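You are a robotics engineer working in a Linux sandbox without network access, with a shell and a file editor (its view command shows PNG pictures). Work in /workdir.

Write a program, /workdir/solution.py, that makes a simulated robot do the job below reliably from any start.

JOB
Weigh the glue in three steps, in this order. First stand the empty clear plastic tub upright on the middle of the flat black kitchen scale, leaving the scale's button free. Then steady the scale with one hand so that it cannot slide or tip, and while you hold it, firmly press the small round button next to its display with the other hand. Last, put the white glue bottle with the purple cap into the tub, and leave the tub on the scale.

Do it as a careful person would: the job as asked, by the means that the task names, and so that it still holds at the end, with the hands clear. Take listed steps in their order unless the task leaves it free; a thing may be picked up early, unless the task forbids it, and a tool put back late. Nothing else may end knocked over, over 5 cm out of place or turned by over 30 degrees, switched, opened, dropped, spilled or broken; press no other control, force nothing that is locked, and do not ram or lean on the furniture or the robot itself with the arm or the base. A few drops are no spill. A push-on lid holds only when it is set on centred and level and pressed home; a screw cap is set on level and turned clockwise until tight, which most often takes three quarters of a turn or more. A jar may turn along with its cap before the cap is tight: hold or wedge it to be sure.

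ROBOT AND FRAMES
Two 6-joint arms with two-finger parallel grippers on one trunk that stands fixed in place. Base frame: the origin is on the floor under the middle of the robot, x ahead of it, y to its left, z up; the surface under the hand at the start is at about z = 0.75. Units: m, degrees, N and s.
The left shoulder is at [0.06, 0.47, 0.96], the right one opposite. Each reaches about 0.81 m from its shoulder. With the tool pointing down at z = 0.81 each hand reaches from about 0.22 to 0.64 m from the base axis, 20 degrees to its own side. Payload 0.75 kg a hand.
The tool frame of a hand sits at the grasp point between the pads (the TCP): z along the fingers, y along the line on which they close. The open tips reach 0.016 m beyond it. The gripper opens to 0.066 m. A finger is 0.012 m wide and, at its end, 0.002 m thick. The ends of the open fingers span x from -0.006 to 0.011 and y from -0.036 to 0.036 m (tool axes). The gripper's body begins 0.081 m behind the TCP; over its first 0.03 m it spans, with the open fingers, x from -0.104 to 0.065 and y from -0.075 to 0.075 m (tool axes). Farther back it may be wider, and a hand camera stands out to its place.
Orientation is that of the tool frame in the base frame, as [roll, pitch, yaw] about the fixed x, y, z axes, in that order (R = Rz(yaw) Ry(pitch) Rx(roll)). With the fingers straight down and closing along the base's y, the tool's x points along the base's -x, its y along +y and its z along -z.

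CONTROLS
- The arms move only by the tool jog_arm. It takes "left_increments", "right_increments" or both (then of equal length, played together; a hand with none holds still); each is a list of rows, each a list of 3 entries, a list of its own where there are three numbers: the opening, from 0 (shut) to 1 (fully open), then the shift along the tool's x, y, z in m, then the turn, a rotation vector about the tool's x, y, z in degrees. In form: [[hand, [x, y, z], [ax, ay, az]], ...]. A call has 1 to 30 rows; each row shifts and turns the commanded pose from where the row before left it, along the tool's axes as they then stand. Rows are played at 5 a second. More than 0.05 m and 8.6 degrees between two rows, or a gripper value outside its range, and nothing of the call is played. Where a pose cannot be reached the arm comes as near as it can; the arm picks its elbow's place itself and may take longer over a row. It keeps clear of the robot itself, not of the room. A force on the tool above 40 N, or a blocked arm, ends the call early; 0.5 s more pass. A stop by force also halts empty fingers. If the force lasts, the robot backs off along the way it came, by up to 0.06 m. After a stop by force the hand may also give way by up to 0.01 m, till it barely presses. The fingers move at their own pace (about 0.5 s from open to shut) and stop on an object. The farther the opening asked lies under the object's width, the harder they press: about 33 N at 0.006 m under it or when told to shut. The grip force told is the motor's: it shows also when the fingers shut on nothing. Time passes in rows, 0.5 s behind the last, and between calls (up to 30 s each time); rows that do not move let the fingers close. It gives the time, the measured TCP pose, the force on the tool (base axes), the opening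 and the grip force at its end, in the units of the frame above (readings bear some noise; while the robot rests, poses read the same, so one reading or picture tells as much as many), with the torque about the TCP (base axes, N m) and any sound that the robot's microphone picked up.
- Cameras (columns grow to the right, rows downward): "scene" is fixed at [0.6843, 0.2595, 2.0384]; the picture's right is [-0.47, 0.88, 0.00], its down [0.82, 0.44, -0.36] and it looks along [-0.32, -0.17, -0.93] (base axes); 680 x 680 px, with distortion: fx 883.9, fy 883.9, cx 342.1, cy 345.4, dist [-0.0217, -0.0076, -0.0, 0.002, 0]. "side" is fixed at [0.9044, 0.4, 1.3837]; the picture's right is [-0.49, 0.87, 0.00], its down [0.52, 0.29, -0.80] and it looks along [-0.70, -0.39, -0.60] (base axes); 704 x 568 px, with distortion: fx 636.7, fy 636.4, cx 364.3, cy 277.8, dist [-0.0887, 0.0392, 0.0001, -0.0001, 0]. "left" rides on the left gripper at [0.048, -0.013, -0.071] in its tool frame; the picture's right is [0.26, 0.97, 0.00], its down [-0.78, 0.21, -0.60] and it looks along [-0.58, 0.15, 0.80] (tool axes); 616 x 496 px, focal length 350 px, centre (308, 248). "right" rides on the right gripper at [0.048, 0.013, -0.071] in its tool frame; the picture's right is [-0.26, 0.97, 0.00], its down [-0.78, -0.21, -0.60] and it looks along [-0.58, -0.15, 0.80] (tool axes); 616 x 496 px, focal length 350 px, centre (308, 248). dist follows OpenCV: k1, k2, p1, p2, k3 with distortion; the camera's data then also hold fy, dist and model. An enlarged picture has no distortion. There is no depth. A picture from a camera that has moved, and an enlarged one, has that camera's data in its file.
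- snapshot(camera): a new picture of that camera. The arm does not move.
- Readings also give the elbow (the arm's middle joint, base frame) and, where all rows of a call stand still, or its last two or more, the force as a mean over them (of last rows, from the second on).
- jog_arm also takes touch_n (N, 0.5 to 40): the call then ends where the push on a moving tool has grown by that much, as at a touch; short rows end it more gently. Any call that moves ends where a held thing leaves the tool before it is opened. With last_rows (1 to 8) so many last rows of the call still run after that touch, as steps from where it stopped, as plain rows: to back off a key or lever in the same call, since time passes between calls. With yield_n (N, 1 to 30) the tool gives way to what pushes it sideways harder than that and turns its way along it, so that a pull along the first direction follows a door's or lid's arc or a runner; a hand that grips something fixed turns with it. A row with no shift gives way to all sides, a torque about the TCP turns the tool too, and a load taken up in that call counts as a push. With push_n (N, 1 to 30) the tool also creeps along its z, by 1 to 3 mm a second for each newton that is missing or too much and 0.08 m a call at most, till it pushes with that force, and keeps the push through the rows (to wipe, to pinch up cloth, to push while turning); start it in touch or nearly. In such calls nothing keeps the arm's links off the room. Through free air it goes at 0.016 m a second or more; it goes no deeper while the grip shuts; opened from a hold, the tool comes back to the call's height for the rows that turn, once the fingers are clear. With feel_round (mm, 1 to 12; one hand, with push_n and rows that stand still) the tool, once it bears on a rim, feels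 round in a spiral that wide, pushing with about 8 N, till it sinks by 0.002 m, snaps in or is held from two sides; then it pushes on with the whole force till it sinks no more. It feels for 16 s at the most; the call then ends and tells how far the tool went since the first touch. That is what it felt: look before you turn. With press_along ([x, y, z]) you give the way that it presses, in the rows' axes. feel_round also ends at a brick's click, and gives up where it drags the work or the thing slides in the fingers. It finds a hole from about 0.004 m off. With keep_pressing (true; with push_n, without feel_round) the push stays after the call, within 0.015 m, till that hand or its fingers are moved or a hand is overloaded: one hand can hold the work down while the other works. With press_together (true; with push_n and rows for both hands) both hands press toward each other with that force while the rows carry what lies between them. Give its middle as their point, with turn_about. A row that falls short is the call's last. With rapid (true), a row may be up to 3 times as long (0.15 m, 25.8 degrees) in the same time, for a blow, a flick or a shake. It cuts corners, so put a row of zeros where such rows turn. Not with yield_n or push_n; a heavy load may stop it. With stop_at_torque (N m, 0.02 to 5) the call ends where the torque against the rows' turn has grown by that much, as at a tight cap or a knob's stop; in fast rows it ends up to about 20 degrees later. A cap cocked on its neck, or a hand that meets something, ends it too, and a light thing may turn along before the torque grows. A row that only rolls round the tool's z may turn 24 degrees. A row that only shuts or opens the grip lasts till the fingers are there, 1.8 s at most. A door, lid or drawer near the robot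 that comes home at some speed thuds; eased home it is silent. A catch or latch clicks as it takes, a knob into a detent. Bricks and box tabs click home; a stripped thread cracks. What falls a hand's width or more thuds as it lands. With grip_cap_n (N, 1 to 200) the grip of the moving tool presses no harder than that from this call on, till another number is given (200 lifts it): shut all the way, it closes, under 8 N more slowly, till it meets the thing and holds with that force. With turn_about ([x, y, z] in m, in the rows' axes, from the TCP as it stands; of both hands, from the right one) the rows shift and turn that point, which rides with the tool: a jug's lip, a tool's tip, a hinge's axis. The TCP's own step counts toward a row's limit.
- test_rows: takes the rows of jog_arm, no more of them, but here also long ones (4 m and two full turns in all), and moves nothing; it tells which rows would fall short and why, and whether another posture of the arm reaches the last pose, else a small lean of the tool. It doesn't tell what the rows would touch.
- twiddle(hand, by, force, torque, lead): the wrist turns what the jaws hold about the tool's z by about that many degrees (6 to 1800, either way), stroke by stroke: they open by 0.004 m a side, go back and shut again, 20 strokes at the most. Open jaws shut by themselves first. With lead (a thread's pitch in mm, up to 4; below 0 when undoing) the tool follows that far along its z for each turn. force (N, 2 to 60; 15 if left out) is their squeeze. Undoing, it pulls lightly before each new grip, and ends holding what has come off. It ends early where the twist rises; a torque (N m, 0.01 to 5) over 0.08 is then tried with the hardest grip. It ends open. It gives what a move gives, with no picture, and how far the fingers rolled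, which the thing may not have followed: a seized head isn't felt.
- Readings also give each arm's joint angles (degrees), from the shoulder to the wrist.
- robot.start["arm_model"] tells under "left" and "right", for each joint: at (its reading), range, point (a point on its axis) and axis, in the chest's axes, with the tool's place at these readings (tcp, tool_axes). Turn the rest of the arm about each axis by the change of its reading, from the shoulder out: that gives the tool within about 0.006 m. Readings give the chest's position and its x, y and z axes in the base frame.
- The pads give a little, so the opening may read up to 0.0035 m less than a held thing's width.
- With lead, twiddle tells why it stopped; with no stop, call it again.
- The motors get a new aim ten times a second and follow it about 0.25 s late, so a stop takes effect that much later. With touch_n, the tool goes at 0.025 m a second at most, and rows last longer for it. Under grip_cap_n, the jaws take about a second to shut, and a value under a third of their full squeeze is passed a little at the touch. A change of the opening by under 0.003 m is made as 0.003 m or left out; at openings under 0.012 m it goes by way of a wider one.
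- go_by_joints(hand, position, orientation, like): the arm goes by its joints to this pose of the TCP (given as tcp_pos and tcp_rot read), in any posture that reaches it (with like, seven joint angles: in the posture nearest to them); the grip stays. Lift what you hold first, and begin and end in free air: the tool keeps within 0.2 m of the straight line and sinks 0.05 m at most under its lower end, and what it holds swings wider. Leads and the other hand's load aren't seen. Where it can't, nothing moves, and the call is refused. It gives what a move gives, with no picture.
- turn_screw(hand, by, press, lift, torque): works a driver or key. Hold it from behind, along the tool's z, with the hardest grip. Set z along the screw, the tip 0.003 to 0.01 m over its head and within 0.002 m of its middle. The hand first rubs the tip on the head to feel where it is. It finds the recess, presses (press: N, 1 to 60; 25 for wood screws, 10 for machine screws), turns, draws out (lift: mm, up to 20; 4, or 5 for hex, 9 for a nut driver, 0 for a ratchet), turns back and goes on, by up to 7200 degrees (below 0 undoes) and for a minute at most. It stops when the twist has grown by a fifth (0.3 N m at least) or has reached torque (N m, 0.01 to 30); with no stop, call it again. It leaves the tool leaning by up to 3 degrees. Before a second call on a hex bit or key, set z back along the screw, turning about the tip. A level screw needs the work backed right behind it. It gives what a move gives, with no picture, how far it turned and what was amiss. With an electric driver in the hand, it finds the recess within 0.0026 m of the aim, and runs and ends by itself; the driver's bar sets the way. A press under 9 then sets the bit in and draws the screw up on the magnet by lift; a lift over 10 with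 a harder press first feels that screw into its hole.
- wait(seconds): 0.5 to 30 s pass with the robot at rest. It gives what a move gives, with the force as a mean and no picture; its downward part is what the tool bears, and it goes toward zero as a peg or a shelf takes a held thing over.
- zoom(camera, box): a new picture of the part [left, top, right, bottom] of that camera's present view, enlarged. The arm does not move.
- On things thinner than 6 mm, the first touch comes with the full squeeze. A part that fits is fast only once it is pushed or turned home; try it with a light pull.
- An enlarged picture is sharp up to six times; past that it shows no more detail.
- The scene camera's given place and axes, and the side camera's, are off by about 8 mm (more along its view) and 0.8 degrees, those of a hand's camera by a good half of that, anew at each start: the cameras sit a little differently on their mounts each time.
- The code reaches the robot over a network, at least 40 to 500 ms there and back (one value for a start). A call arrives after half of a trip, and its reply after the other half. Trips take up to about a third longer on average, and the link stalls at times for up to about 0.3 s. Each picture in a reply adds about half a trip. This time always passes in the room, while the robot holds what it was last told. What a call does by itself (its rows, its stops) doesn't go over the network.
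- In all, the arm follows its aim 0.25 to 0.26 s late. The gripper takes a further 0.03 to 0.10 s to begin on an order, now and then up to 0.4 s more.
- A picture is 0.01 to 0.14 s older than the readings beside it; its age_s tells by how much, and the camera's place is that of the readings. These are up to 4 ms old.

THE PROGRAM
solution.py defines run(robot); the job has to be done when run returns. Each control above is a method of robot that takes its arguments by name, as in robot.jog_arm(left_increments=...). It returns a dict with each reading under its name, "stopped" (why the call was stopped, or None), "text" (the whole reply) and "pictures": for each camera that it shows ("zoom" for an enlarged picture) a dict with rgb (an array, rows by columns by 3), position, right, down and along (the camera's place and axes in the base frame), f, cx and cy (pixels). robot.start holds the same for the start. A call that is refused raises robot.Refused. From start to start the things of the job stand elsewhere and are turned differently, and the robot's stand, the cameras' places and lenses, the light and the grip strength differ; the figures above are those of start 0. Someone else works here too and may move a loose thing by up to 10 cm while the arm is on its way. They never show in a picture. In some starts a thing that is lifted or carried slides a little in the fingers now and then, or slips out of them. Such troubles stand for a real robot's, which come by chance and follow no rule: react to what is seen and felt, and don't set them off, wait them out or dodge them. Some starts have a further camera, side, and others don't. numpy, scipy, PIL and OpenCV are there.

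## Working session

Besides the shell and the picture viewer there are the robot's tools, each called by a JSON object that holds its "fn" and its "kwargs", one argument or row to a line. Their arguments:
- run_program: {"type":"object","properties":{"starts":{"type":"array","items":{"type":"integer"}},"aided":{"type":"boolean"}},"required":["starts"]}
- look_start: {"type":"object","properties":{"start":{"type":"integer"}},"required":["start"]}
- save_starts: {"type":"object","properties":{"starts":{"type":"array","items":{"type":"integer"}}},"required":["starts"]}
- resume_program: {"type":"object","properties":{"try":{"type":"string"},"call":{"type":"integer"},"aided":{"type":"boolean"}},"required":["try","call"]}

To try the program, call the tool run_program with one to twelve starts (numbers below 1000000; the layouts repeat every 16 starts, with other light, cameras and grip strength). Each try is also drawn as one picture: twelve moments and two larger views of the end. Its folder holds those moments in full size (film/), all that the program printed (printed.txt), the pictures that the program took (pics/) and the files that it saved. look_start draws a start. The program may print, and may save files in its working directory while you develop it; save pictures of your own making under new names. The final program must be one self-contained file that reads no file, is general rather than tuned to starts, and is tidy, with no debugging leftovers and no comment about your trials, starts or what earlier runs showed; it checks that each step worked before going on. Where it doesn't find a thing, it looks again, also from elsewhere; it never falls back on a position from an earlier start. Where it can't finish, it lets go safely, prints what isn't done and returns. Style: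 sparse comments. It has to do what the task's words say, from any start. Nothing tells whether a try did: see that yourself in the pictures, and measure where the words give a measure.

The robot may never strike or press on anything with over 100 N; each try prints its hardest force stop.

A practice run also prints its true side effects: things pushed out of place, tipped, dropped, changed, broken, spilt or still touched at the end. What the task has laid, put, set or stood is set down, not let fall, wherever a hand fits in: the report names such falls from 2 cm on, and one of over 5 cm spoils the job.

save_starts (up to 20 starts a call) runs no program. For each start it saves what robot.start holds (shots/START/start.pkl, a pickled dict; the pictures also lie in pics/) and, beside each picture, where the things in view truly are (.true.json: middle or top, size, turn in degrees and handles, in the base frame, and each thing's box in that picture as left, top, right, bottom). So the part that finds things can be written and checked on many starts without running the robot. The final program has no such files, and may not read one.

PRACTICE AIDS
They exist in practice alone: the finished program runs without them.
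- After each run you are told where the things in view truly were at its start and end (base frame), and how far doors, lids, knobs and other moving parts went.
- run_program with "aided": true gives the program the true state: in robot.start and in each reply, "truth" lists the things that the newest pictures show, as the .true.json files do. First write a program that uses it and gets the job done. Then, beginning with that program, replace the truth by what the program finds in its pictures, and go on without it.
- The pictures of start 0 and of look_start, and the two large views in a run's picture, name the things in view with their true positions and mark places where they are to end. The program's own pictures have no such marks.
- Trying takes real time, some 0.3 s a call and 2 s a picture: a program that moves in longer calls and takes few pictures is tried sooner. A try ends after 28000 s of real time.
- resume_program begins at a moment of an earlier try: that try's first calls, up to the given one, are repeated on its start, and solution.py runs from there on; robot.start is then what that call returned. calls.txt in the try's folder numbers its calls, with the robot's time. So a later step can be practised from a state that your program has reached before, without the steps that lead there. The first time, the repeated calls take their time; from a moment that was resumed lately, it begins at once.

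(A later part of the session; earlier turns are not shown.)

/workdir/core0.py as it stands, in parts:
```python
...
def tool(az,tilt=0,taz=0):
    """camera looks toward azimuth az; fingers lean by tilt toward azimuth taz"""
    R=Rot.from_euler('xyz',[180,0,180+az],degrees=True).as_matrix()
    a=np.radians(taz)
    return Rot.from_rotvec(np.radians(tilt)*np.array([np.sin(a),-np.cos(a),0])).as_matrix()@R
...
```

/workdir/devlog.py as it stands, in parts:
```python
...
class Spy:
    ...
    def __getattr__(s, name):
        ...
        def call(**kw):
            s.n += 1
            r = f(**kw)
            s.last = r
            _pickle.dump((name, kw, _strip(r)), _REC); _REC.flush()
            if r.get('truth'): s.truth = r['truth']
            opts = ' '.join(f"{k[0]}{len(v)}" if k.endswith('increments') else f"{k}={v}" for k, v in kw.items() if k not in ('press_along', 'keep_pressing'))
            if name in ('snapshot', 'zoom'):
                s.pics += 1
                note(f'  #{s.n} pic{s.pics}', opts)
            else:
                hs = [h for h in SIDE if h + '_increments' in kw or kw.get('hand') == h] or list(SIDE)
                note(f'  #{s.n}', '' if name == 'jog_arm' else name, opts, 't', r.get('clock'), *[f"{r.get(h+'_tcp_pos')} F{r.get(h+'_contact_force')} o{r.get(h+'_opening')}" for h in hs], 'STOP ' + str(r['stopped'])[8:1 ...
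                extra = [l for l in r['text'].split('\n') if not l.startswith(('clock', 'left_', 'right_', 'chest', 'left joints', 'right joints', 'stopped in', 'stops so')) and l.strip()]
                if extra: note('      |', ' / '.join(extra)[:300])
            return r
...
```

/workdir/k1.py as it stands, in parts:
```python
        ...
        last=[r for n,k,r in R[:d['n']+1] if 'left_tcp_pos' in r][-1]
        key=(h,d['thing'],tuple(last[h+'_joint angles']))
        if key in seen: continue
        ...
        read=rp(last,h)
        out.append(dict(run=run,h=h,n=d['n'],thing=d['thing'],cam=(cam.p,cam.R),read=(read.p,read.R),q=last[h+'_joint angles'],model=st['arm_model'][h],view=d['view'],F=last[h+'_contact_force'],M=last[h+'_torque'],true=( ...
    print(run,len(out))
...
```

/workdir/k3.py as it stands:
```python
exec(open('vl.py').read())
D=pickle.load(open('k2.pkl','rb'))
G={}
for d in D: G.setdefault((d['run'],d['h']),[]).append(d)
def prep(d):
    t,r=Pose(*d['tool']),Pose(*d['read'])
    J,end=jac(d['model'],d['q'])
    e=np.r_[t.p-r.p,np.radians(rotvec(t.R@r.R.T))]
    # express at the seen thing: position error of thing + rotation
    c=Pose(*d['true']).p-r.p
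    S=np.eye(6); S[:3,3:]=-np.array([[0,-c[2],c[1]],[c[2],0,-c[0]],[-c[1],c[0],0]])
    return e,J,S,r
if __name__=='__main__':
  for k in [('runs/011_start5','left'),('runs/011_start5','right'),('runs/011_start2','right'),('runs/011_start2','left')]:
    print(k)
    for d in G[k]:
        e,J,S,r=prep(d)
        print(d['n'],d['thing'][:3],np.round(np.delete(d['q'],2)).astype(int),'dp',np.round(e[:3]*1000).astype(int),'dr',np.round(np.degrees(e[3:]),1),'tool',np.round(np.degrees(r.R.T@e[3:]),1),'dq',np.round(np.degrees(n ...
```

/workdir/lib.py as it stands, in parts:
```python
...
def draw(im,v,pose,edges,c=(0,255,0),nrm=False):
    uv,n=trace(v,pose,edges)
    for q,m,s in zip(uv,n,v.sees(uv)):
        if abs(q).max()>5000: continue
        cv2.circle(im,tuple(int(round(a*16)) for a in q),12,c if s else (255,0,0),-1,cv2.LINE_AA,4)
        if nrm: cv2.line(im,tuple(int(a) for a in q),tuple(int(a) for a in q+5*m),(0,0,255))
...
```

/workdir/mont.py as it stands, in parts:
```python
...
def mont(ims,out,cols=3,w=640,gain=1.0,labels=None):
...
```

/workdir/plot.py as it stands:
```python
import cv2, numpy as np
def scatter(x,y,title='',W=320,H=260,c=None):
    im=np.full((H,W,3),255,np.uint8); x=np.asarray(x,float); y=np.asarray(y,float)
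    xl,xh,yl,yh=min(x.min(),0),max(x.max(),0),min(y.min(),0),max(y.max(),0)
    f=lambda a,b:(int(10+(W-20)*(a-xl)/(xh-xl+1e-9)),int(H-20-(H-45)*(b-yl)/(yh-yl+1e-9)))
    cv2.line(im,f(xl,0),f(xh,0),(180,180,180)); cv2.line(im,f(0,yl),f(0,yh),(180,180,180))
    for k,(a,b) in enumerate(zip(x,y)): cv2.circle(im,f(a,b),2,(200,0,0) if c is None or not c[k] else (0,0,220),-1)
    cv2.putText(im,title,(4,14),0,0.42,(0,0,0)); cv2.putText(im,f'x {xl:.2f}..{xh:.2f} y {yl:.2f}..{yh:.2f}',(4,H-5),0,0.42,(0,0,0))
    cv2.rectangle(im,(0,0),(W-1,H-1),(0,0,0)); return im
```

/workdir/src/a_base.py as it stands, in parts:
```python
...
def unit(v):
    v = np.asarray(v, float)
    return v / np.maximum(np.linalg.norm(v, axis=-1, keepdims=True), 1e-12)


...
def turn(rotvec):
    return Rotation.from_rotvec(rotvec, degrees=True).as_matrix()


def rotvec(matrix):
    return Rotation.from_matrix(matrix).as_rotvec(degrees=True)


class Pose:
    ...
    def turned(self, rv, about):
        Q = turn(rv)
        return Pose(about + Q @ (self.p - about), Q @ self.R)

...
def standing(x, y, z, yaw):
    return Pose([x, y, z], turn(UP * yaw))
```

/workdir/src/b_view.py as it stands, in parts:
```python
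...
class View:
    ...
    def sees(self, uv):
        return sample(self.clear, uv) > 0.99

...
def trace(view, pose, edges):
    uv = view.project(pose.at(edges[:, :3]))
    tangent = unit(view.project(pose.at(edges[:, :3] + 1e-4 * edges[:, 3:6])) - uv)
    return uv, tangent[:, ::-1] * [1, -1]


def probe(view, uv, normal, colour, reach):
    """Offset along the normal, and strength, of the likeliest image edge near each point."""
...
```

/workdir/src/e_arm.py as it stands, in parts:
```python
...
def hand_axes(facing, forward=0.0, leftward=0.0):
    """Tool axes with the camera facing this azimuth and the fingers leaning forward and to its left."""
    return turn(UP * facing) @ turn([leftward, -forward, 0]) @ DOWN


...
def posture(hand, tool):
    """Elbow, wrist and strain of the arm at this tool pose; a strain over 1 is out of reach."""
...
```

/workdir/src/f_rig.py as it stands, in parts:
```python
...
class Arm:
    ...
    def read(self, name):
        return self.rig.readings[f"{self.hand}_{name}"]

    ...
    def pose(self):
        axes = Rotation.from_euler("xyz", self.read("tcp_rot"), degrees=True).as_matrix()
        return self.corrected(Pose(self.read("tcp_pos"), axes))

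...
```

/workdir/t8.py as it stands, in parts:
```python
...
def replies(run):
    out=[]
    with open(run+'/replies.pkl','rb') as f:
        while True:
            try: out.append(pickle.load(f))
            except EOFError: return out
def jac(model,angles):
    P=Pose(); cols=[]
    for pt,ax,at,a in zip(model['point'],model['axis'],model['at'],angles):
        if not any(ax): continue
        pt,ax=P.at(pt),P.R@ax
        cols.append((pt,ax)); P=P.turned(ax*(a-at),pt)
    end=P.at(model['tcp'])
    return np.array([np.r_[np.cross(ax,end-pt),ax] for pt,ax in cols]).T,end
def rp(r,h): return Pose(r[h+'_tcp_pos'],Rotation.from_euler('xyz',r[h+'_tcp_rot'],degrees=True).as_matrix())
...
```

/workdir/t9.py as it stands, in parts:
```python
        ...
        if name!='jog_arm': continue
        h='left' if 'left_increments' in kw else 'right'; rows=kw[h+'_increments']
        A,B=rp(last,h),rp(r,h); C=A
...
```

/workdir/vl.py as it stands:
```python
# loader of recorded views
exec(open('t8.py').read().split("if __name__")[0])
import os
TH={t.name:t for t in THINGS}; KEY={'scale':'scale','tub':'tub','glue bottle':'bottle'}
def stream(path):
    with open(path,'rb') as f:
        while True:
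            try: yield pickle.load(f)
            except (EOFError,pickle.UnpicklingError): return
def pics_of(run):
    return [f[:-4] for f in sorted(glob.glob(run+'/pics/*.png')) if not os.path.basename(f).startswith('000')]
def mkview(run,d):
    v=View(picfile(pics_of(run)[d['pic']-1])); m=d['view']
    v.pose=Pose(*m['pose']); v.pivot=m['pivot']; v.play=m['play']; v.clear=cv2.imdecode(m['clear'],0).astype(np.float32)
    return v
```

View /workdir/m0.png

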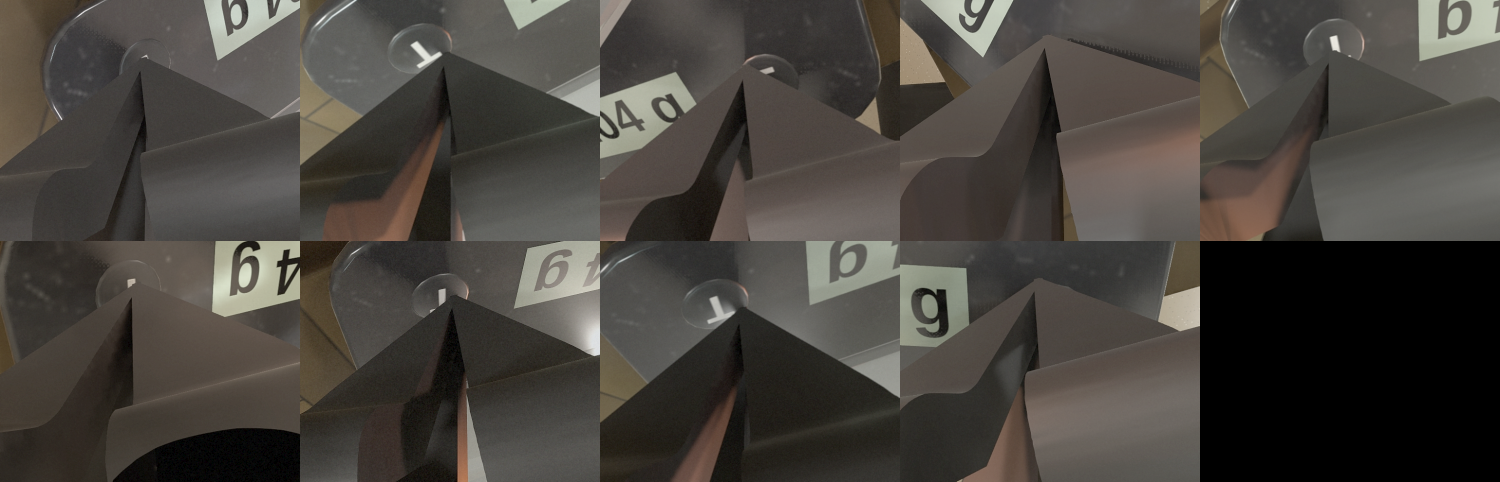

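```bash
cd /workdir; cat > k5.py <<'E'
exec(open('vl.py').read())
X=[]
for run in sorted(glob.glob('runs/011_start*')):
    Rp=replies(run); st=Rp[0][2]; last=st
    for name,kw,r in Rp[1:]:
        if name!='jog_arm': continue
        h='left' if 'left_increments' in kw else 'right'; rows=kw[h+'_increments']
        A,B=rp(last,h),rp(r,h); C=A
        for g,p,w in rows: C=C@Pose(p,turn(w))
        J0,_=jac(st['arm_model'][h],last[h+'_joint angles']); J1,_=jac(st['arm_model'][h],r[h+'_joint angles'])
        t0=J0.T@np.r_[last[h+'_contact_force'],last[h+'_torque']]; t1=J1.T@np.r_[r[h+'_contact_force'],r[h+'_torque']]
        de=np.degrees(np.linalg.solve(J1,np.r_[C.p-B.p,np.radians(rotvec(C.R@B.R.T))]))
        if np.linalg.norm(C.p-A.p)<0.07 and not r['stopped'] and not last.get('stopped') and 'push_n' not in kw and 'touch_n' not in kw: X.append((de,t1-t0,t1))
        last=r
de,dt,t1=[np.array(a) for a in zip(*X)]
from scipy.stats import theilslopes
for j in range(6):
    s=theilslopes(de[:,j],dt[:,j])[0]; print(j,'deg/Nm',round(s,3),'resid',round(np.median(abs(de[:,j]-s*dt[:,j])),3),'|tau|90%',round(np.percentile(abs(t1[:,j]),90),2))
E
python k5.py
cat > k6.py <<'E'
exec(open('k3.py').read().split("if __name__")[0])
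def joints(hand,tool):
    elbow,wrist,_=posture(hand,tool)
    hinge=unit(np.cross(wrist-SHOULDER[hand],UP)); fore=unit(wrist-elbow)
    return np.array([SHOULDER[hand],SHOULDER[hand],elbow,wrist,wrist,wrist]),np.array([UP,hinge,hinge,fore,unit(np.cross(tool.R[:,2],fore)),tool.R[:,2]])
def jacob(hand,tool,point):
    P,A=joints(hand,tool); return np.vstack([np.radians(np.cross(A,point-P)).T,A.T])
W=np.r_[[1/0.002]*3,[1/0.6]*3]
Q=[]
for k,ds in G.items():
    if len(ds)<4 or '010' in k[0] and not k[0].endswith('4'): continue
    A=[];b=[]
    for d in ds:
        t,r=Pose(*d['tool']),Pose(*d['read']); c=d['true'][0]
        A.append(jacob(d['h'],r,c)*W[:,None]); b.append(np.r_[c-(r@t.inv()).at(c),rotvec(t.R@r.R.T)]*W)
    dq=np.linalg.lstsq(np.vstack(A+[np.eye(6)/5]),np.concatenate(b+[np.zeros(6)]),rcond=None)[0]; Q.append((k[1],dq))
for R in (0.35,0.4,0.45,0.5,0.55):
  print(R,end=' ')
  for z in (0.8,0.86,0.92,1.0):
    for fw in (0,20):
      e=[jacob(h,(t:=Pose(SHOULDER[h]*[1,1,0]+[R,0,z],hand_axes(0,fw))),t.p)[:3]@dq for h,dq in Q]
      print(np.round(np.sqrt(np.mean(np.square(e)))*1000,1),end=' ')
    print('|',end=' ')
  print()
print(np.array([q for h,q in Q]).std(0))
E
python k6.py
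```

```text
0 deg/Nm -0.036 resid 0.137 |tau|90% 1.17
1 deg/Nm -0.246 resid 0.515 |tau|90% 3.79
2 deg/Nm -0.109 resid 0.185 |tau|90% 4.83
3 deg/Nm -0.049 resid 0.174 |tau|90% 0.6
4 deg/Nm 0.02 resid 0.179 |tau|90% 3.3
5 deg/Nm -0.2 resid 0.226 |tau|90% 0.08
0.35 2.4 3.2 | 2.6 2.4 | 3.0 2.3 | 3.4 2.7 | 
0.4 2.7 3.4 | 2.8 2.8 | 3.0 2.5 | 3.3 2.7 | 
0.45 3.0 3.6 | 3.0 3.1 | 3.1 2.9 | 3.3 2.9 | 
0.5 3.3 3.8 | 3.3 3.4 | 3.4 3.2 | 3.5 3.2 | 
0.55 3.7 4.0 | 3.7 3.7 | 3.7 3.6 | 3.9 3.6 | 
[0.92371541 0.76736213 0.90165493 2.61930641 1.53556206 1.82354552]
```

```bash
cd /workdir; cat > k7.py <<'E'
exec(open('vl.py').read())
from plot import scatter
ims=[];Z=[]
for run in sorted(glob.glob('runs/011_start*')):
    k=0
    for d in stream(run+'/views.pkl'):
        if d['thing']!='scale' or d['got'][2]<0.87 or d['got'][3]<0.7 or d['camera']=='scene': continue
        k+=1
        if k>4: break
        v=mkview(run,d); P=Pose(*d['got'][:2]); eye=P.inv().at(v.pose.p)
        near=np.einsum("nc,nc->n", np.cross(SCALE_EDGES[:, 3:6], UP), unit(eye - SCALE_EDGES[:, :3])) > 0.3
        E=SCALE_EDGES[near].copy(); E[:,2]=0.004
        uv,n=trace(v,P,E); ok=v.sees(uv)
        if ok.sum()<10: continue
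        E2=E.copy(); E2[:,2]+=0.001; per=((trace(v,P,E2)[0]-uv)*n).sum(1)
        off,st=probe(v,uv,n,E[:,6:],10)
        z=4+off/per; g=ok&(st>0.08)
        print(run[-7:],d['camera'],ok.sum(),round(g.sum()/ok.sum(),2),np.round(np.percentile(z[g],[15,50,85]),1) if g.any() else '', 'slope',int(np.degrees(np.arcsin(unit(eye)[2]))))
        if k==2 and len(ims)<6:
            c=uv[ok][ok.sum()//2].astype(int); im=bgr(v,.6); draw(im,v,P,E); im=cv2.copyMakeBorder(im,80,80,80,80,0); ims.append(im[c[1]+20:c[1]+140,c[0]:c[0]+160])
mont(ims,'m0.png',3,400)
E
python k7.py | awk 'NR%2==0'
```

```text
_start0 right 25 0.56 [-0.1  5.7 12.2] slope 49
start10 side 36 0.92 [10.2 16.3 16.7] slope 52
start11 right 32 0.94 [15.6 16.1 16.8] slope 48
_start2 right 33 1.0 [15.3 16.5 17.1] slope 49
_start2 right 34 0.15 [0.4 2.1 2.3] slope 42
_start3 left 25 0.96 [11.7 12.1 15. ] slope 50
_start3 side 36 1.0 [11.1 11.3 11.6] slope 43
_start5 side 26 0.96 [2.1 3.2 5. ] slope 57
_start6 left 35 0.09 [13.1 13.3 13.5] slope 38
_start6 side 59 0.92 [11.5 12.8 15.4] slope 42
_start7 side 28 1.0 [14.8 15.4 16.4] slope 58
_start8 right 32 0.72 [ 1.1 16.6 17.4] slope 51
_start8 right 34 0.47 [-0.8  0.9  6.6] slope 42
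_start9 right 32 0.78 [13.7 15.9 16.3] slope 49
```

View /workdir/m0.png

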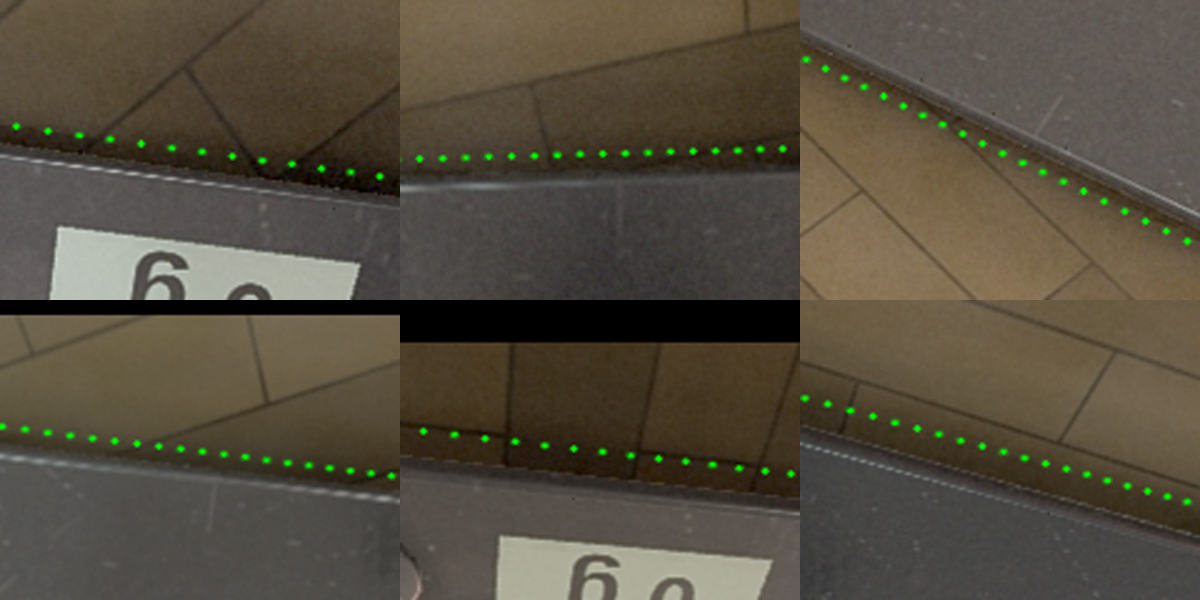

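```bash
cd /workdir; cat > k8.py <<'E'
exec(open('k3.py').read().split("if __name__")[0])
from scipy.optimize import least_squares
def bent(hand, tool, angles):
    elbow, wrist, _ = posture(hand, tool)
    hinge, fore, fingers = unit(np.cross(wrist - SHOULDER[hand], UP)), unit(wrist - elbow), tool.R[:, 2]
    joints = [(UP, SHOULDER[hand]), (hinge, SHOULDER[hand]), (hinge, elbow), (fore, wrist), (unit(np.cross(fingers, fore)), wrist), (fingers, wrist)]
    for (axis, point), angle in list(zip(joints, angles))[::-1]:
        tool = tool.turned(axis * angle, point)
    return tool
def joint_offsets(looks, yaw, sp=0.0025, sr=0.6, R=0.38):
    def residuals(x):
        scale = standing(x[0], x[1], TABLE, yaw + x[2])
        parts = [[x[2] / 0.6]]
        for (hand, tool, seen), zero in zip(looks, x[3:].reshape(-1, 6)):
            pose = bent(hand, tool, zero) @ seen
            usual = Pose(SHOULDER[hand] + [R, 0, -0.08], hand_axes(0, 10))
            parts += [(pose.p - scale.p) / 0.002, rotvec(pose.R @ scale.R.T) / sr, zero / 2.5, (bent(hand, usual, zero).p - usual.p) / sp]
        return np.concatenate(parts)
    r=least_squares(residuals,np.r_[.4,0,np.zeros(13)],x_scale='jac')
    return standing(*r.x[:2],TABLE,yaw+r.x[2]),r.x[3:].reshape(-1,6),r.cost
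for kw in (dict(),dict(sp=0.0015),dict(sr=1.0),dict(sr=.3)):
  E=[];A=[];C=[]
  for run in sorted({k[0] for k in G}):
    first=[G.get((run,h),[None])[0] for h in SIDE]
    if any(d is None or d['n']>25 or d['thing']!='scale' for d in first): continue
    true=Pose(*first[0]['true'])
    looks=[(d['h'],Pose(*d['read']),Pose(*d['tool']).inv()@true) for d in first]
    sc,Z,c=joint_offsets(looks,true.yaw+np.random.randn()*.4,**kw); A.append(sc.p-true.p); C.append(c)
    for h,z in zip(SIDE,Z):
        for d in G[run,h][1:]:
            if d['n']<25 or run.endswith('6'): continue
            T=Pose(*d['true']); got=bent(h,Pose(*d['read']),z)@Pose(*d['tool']).inv()@T
            E.append(np.r_[(got.p-T.p-A[-1])*1000,rotvec(got.R@T.R.T)])
  E=np.array(E); print(kw,len(E),'rms',np.sqrt((E**2).mean(0)).round(1),'mean',E.mean(0).round(1),'max',abs(E).max(0).round(1),'abs',(np.std(A,0)*1000).round(1),np.round(max(C),1))
E
python k8.py
```

```text
{} 153 rms [1.9 2.9 3.  0.7 0.7 0.5] mean [-0.4  1.6 -0.1  0.3 -0.1  0.1] max [5.1 7.7 7.7 2.5 2.1 1.3] abs [1.9 2.1 0. ] 9.0
{'sp': 0.0015} 153 rms [2.  3.4 3.  0.6 0.7 0.6] mean [-0.4  1.1 -0.   0.3 -0.1  0. ] max [5.7 8.9 7.7 2.5 2.1 1.2] abs [2.1 2.  0. ] 10.4
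{'sr': 1.0} 153 rms [1.5 3.  2.9 0.7 0.7 0.6] mean [-0.6  1.  -0.2  0.3 -0.1  0.1] max [5.6 7.6 6.9 2.5 2.5 1.4] abs [2.1 2.1 0. ] 8.6
{'sr': 0.3} 153 rms [2.6 3.3 3.5 0.7 0.8 0.8] mean [-0.3  1.8 -0.2  0.3 -0.1  0.3] max [7.7 7.6 8.9 2.6 2.1 1.7] abs [2.2 2.2 0. ] 9.3
```

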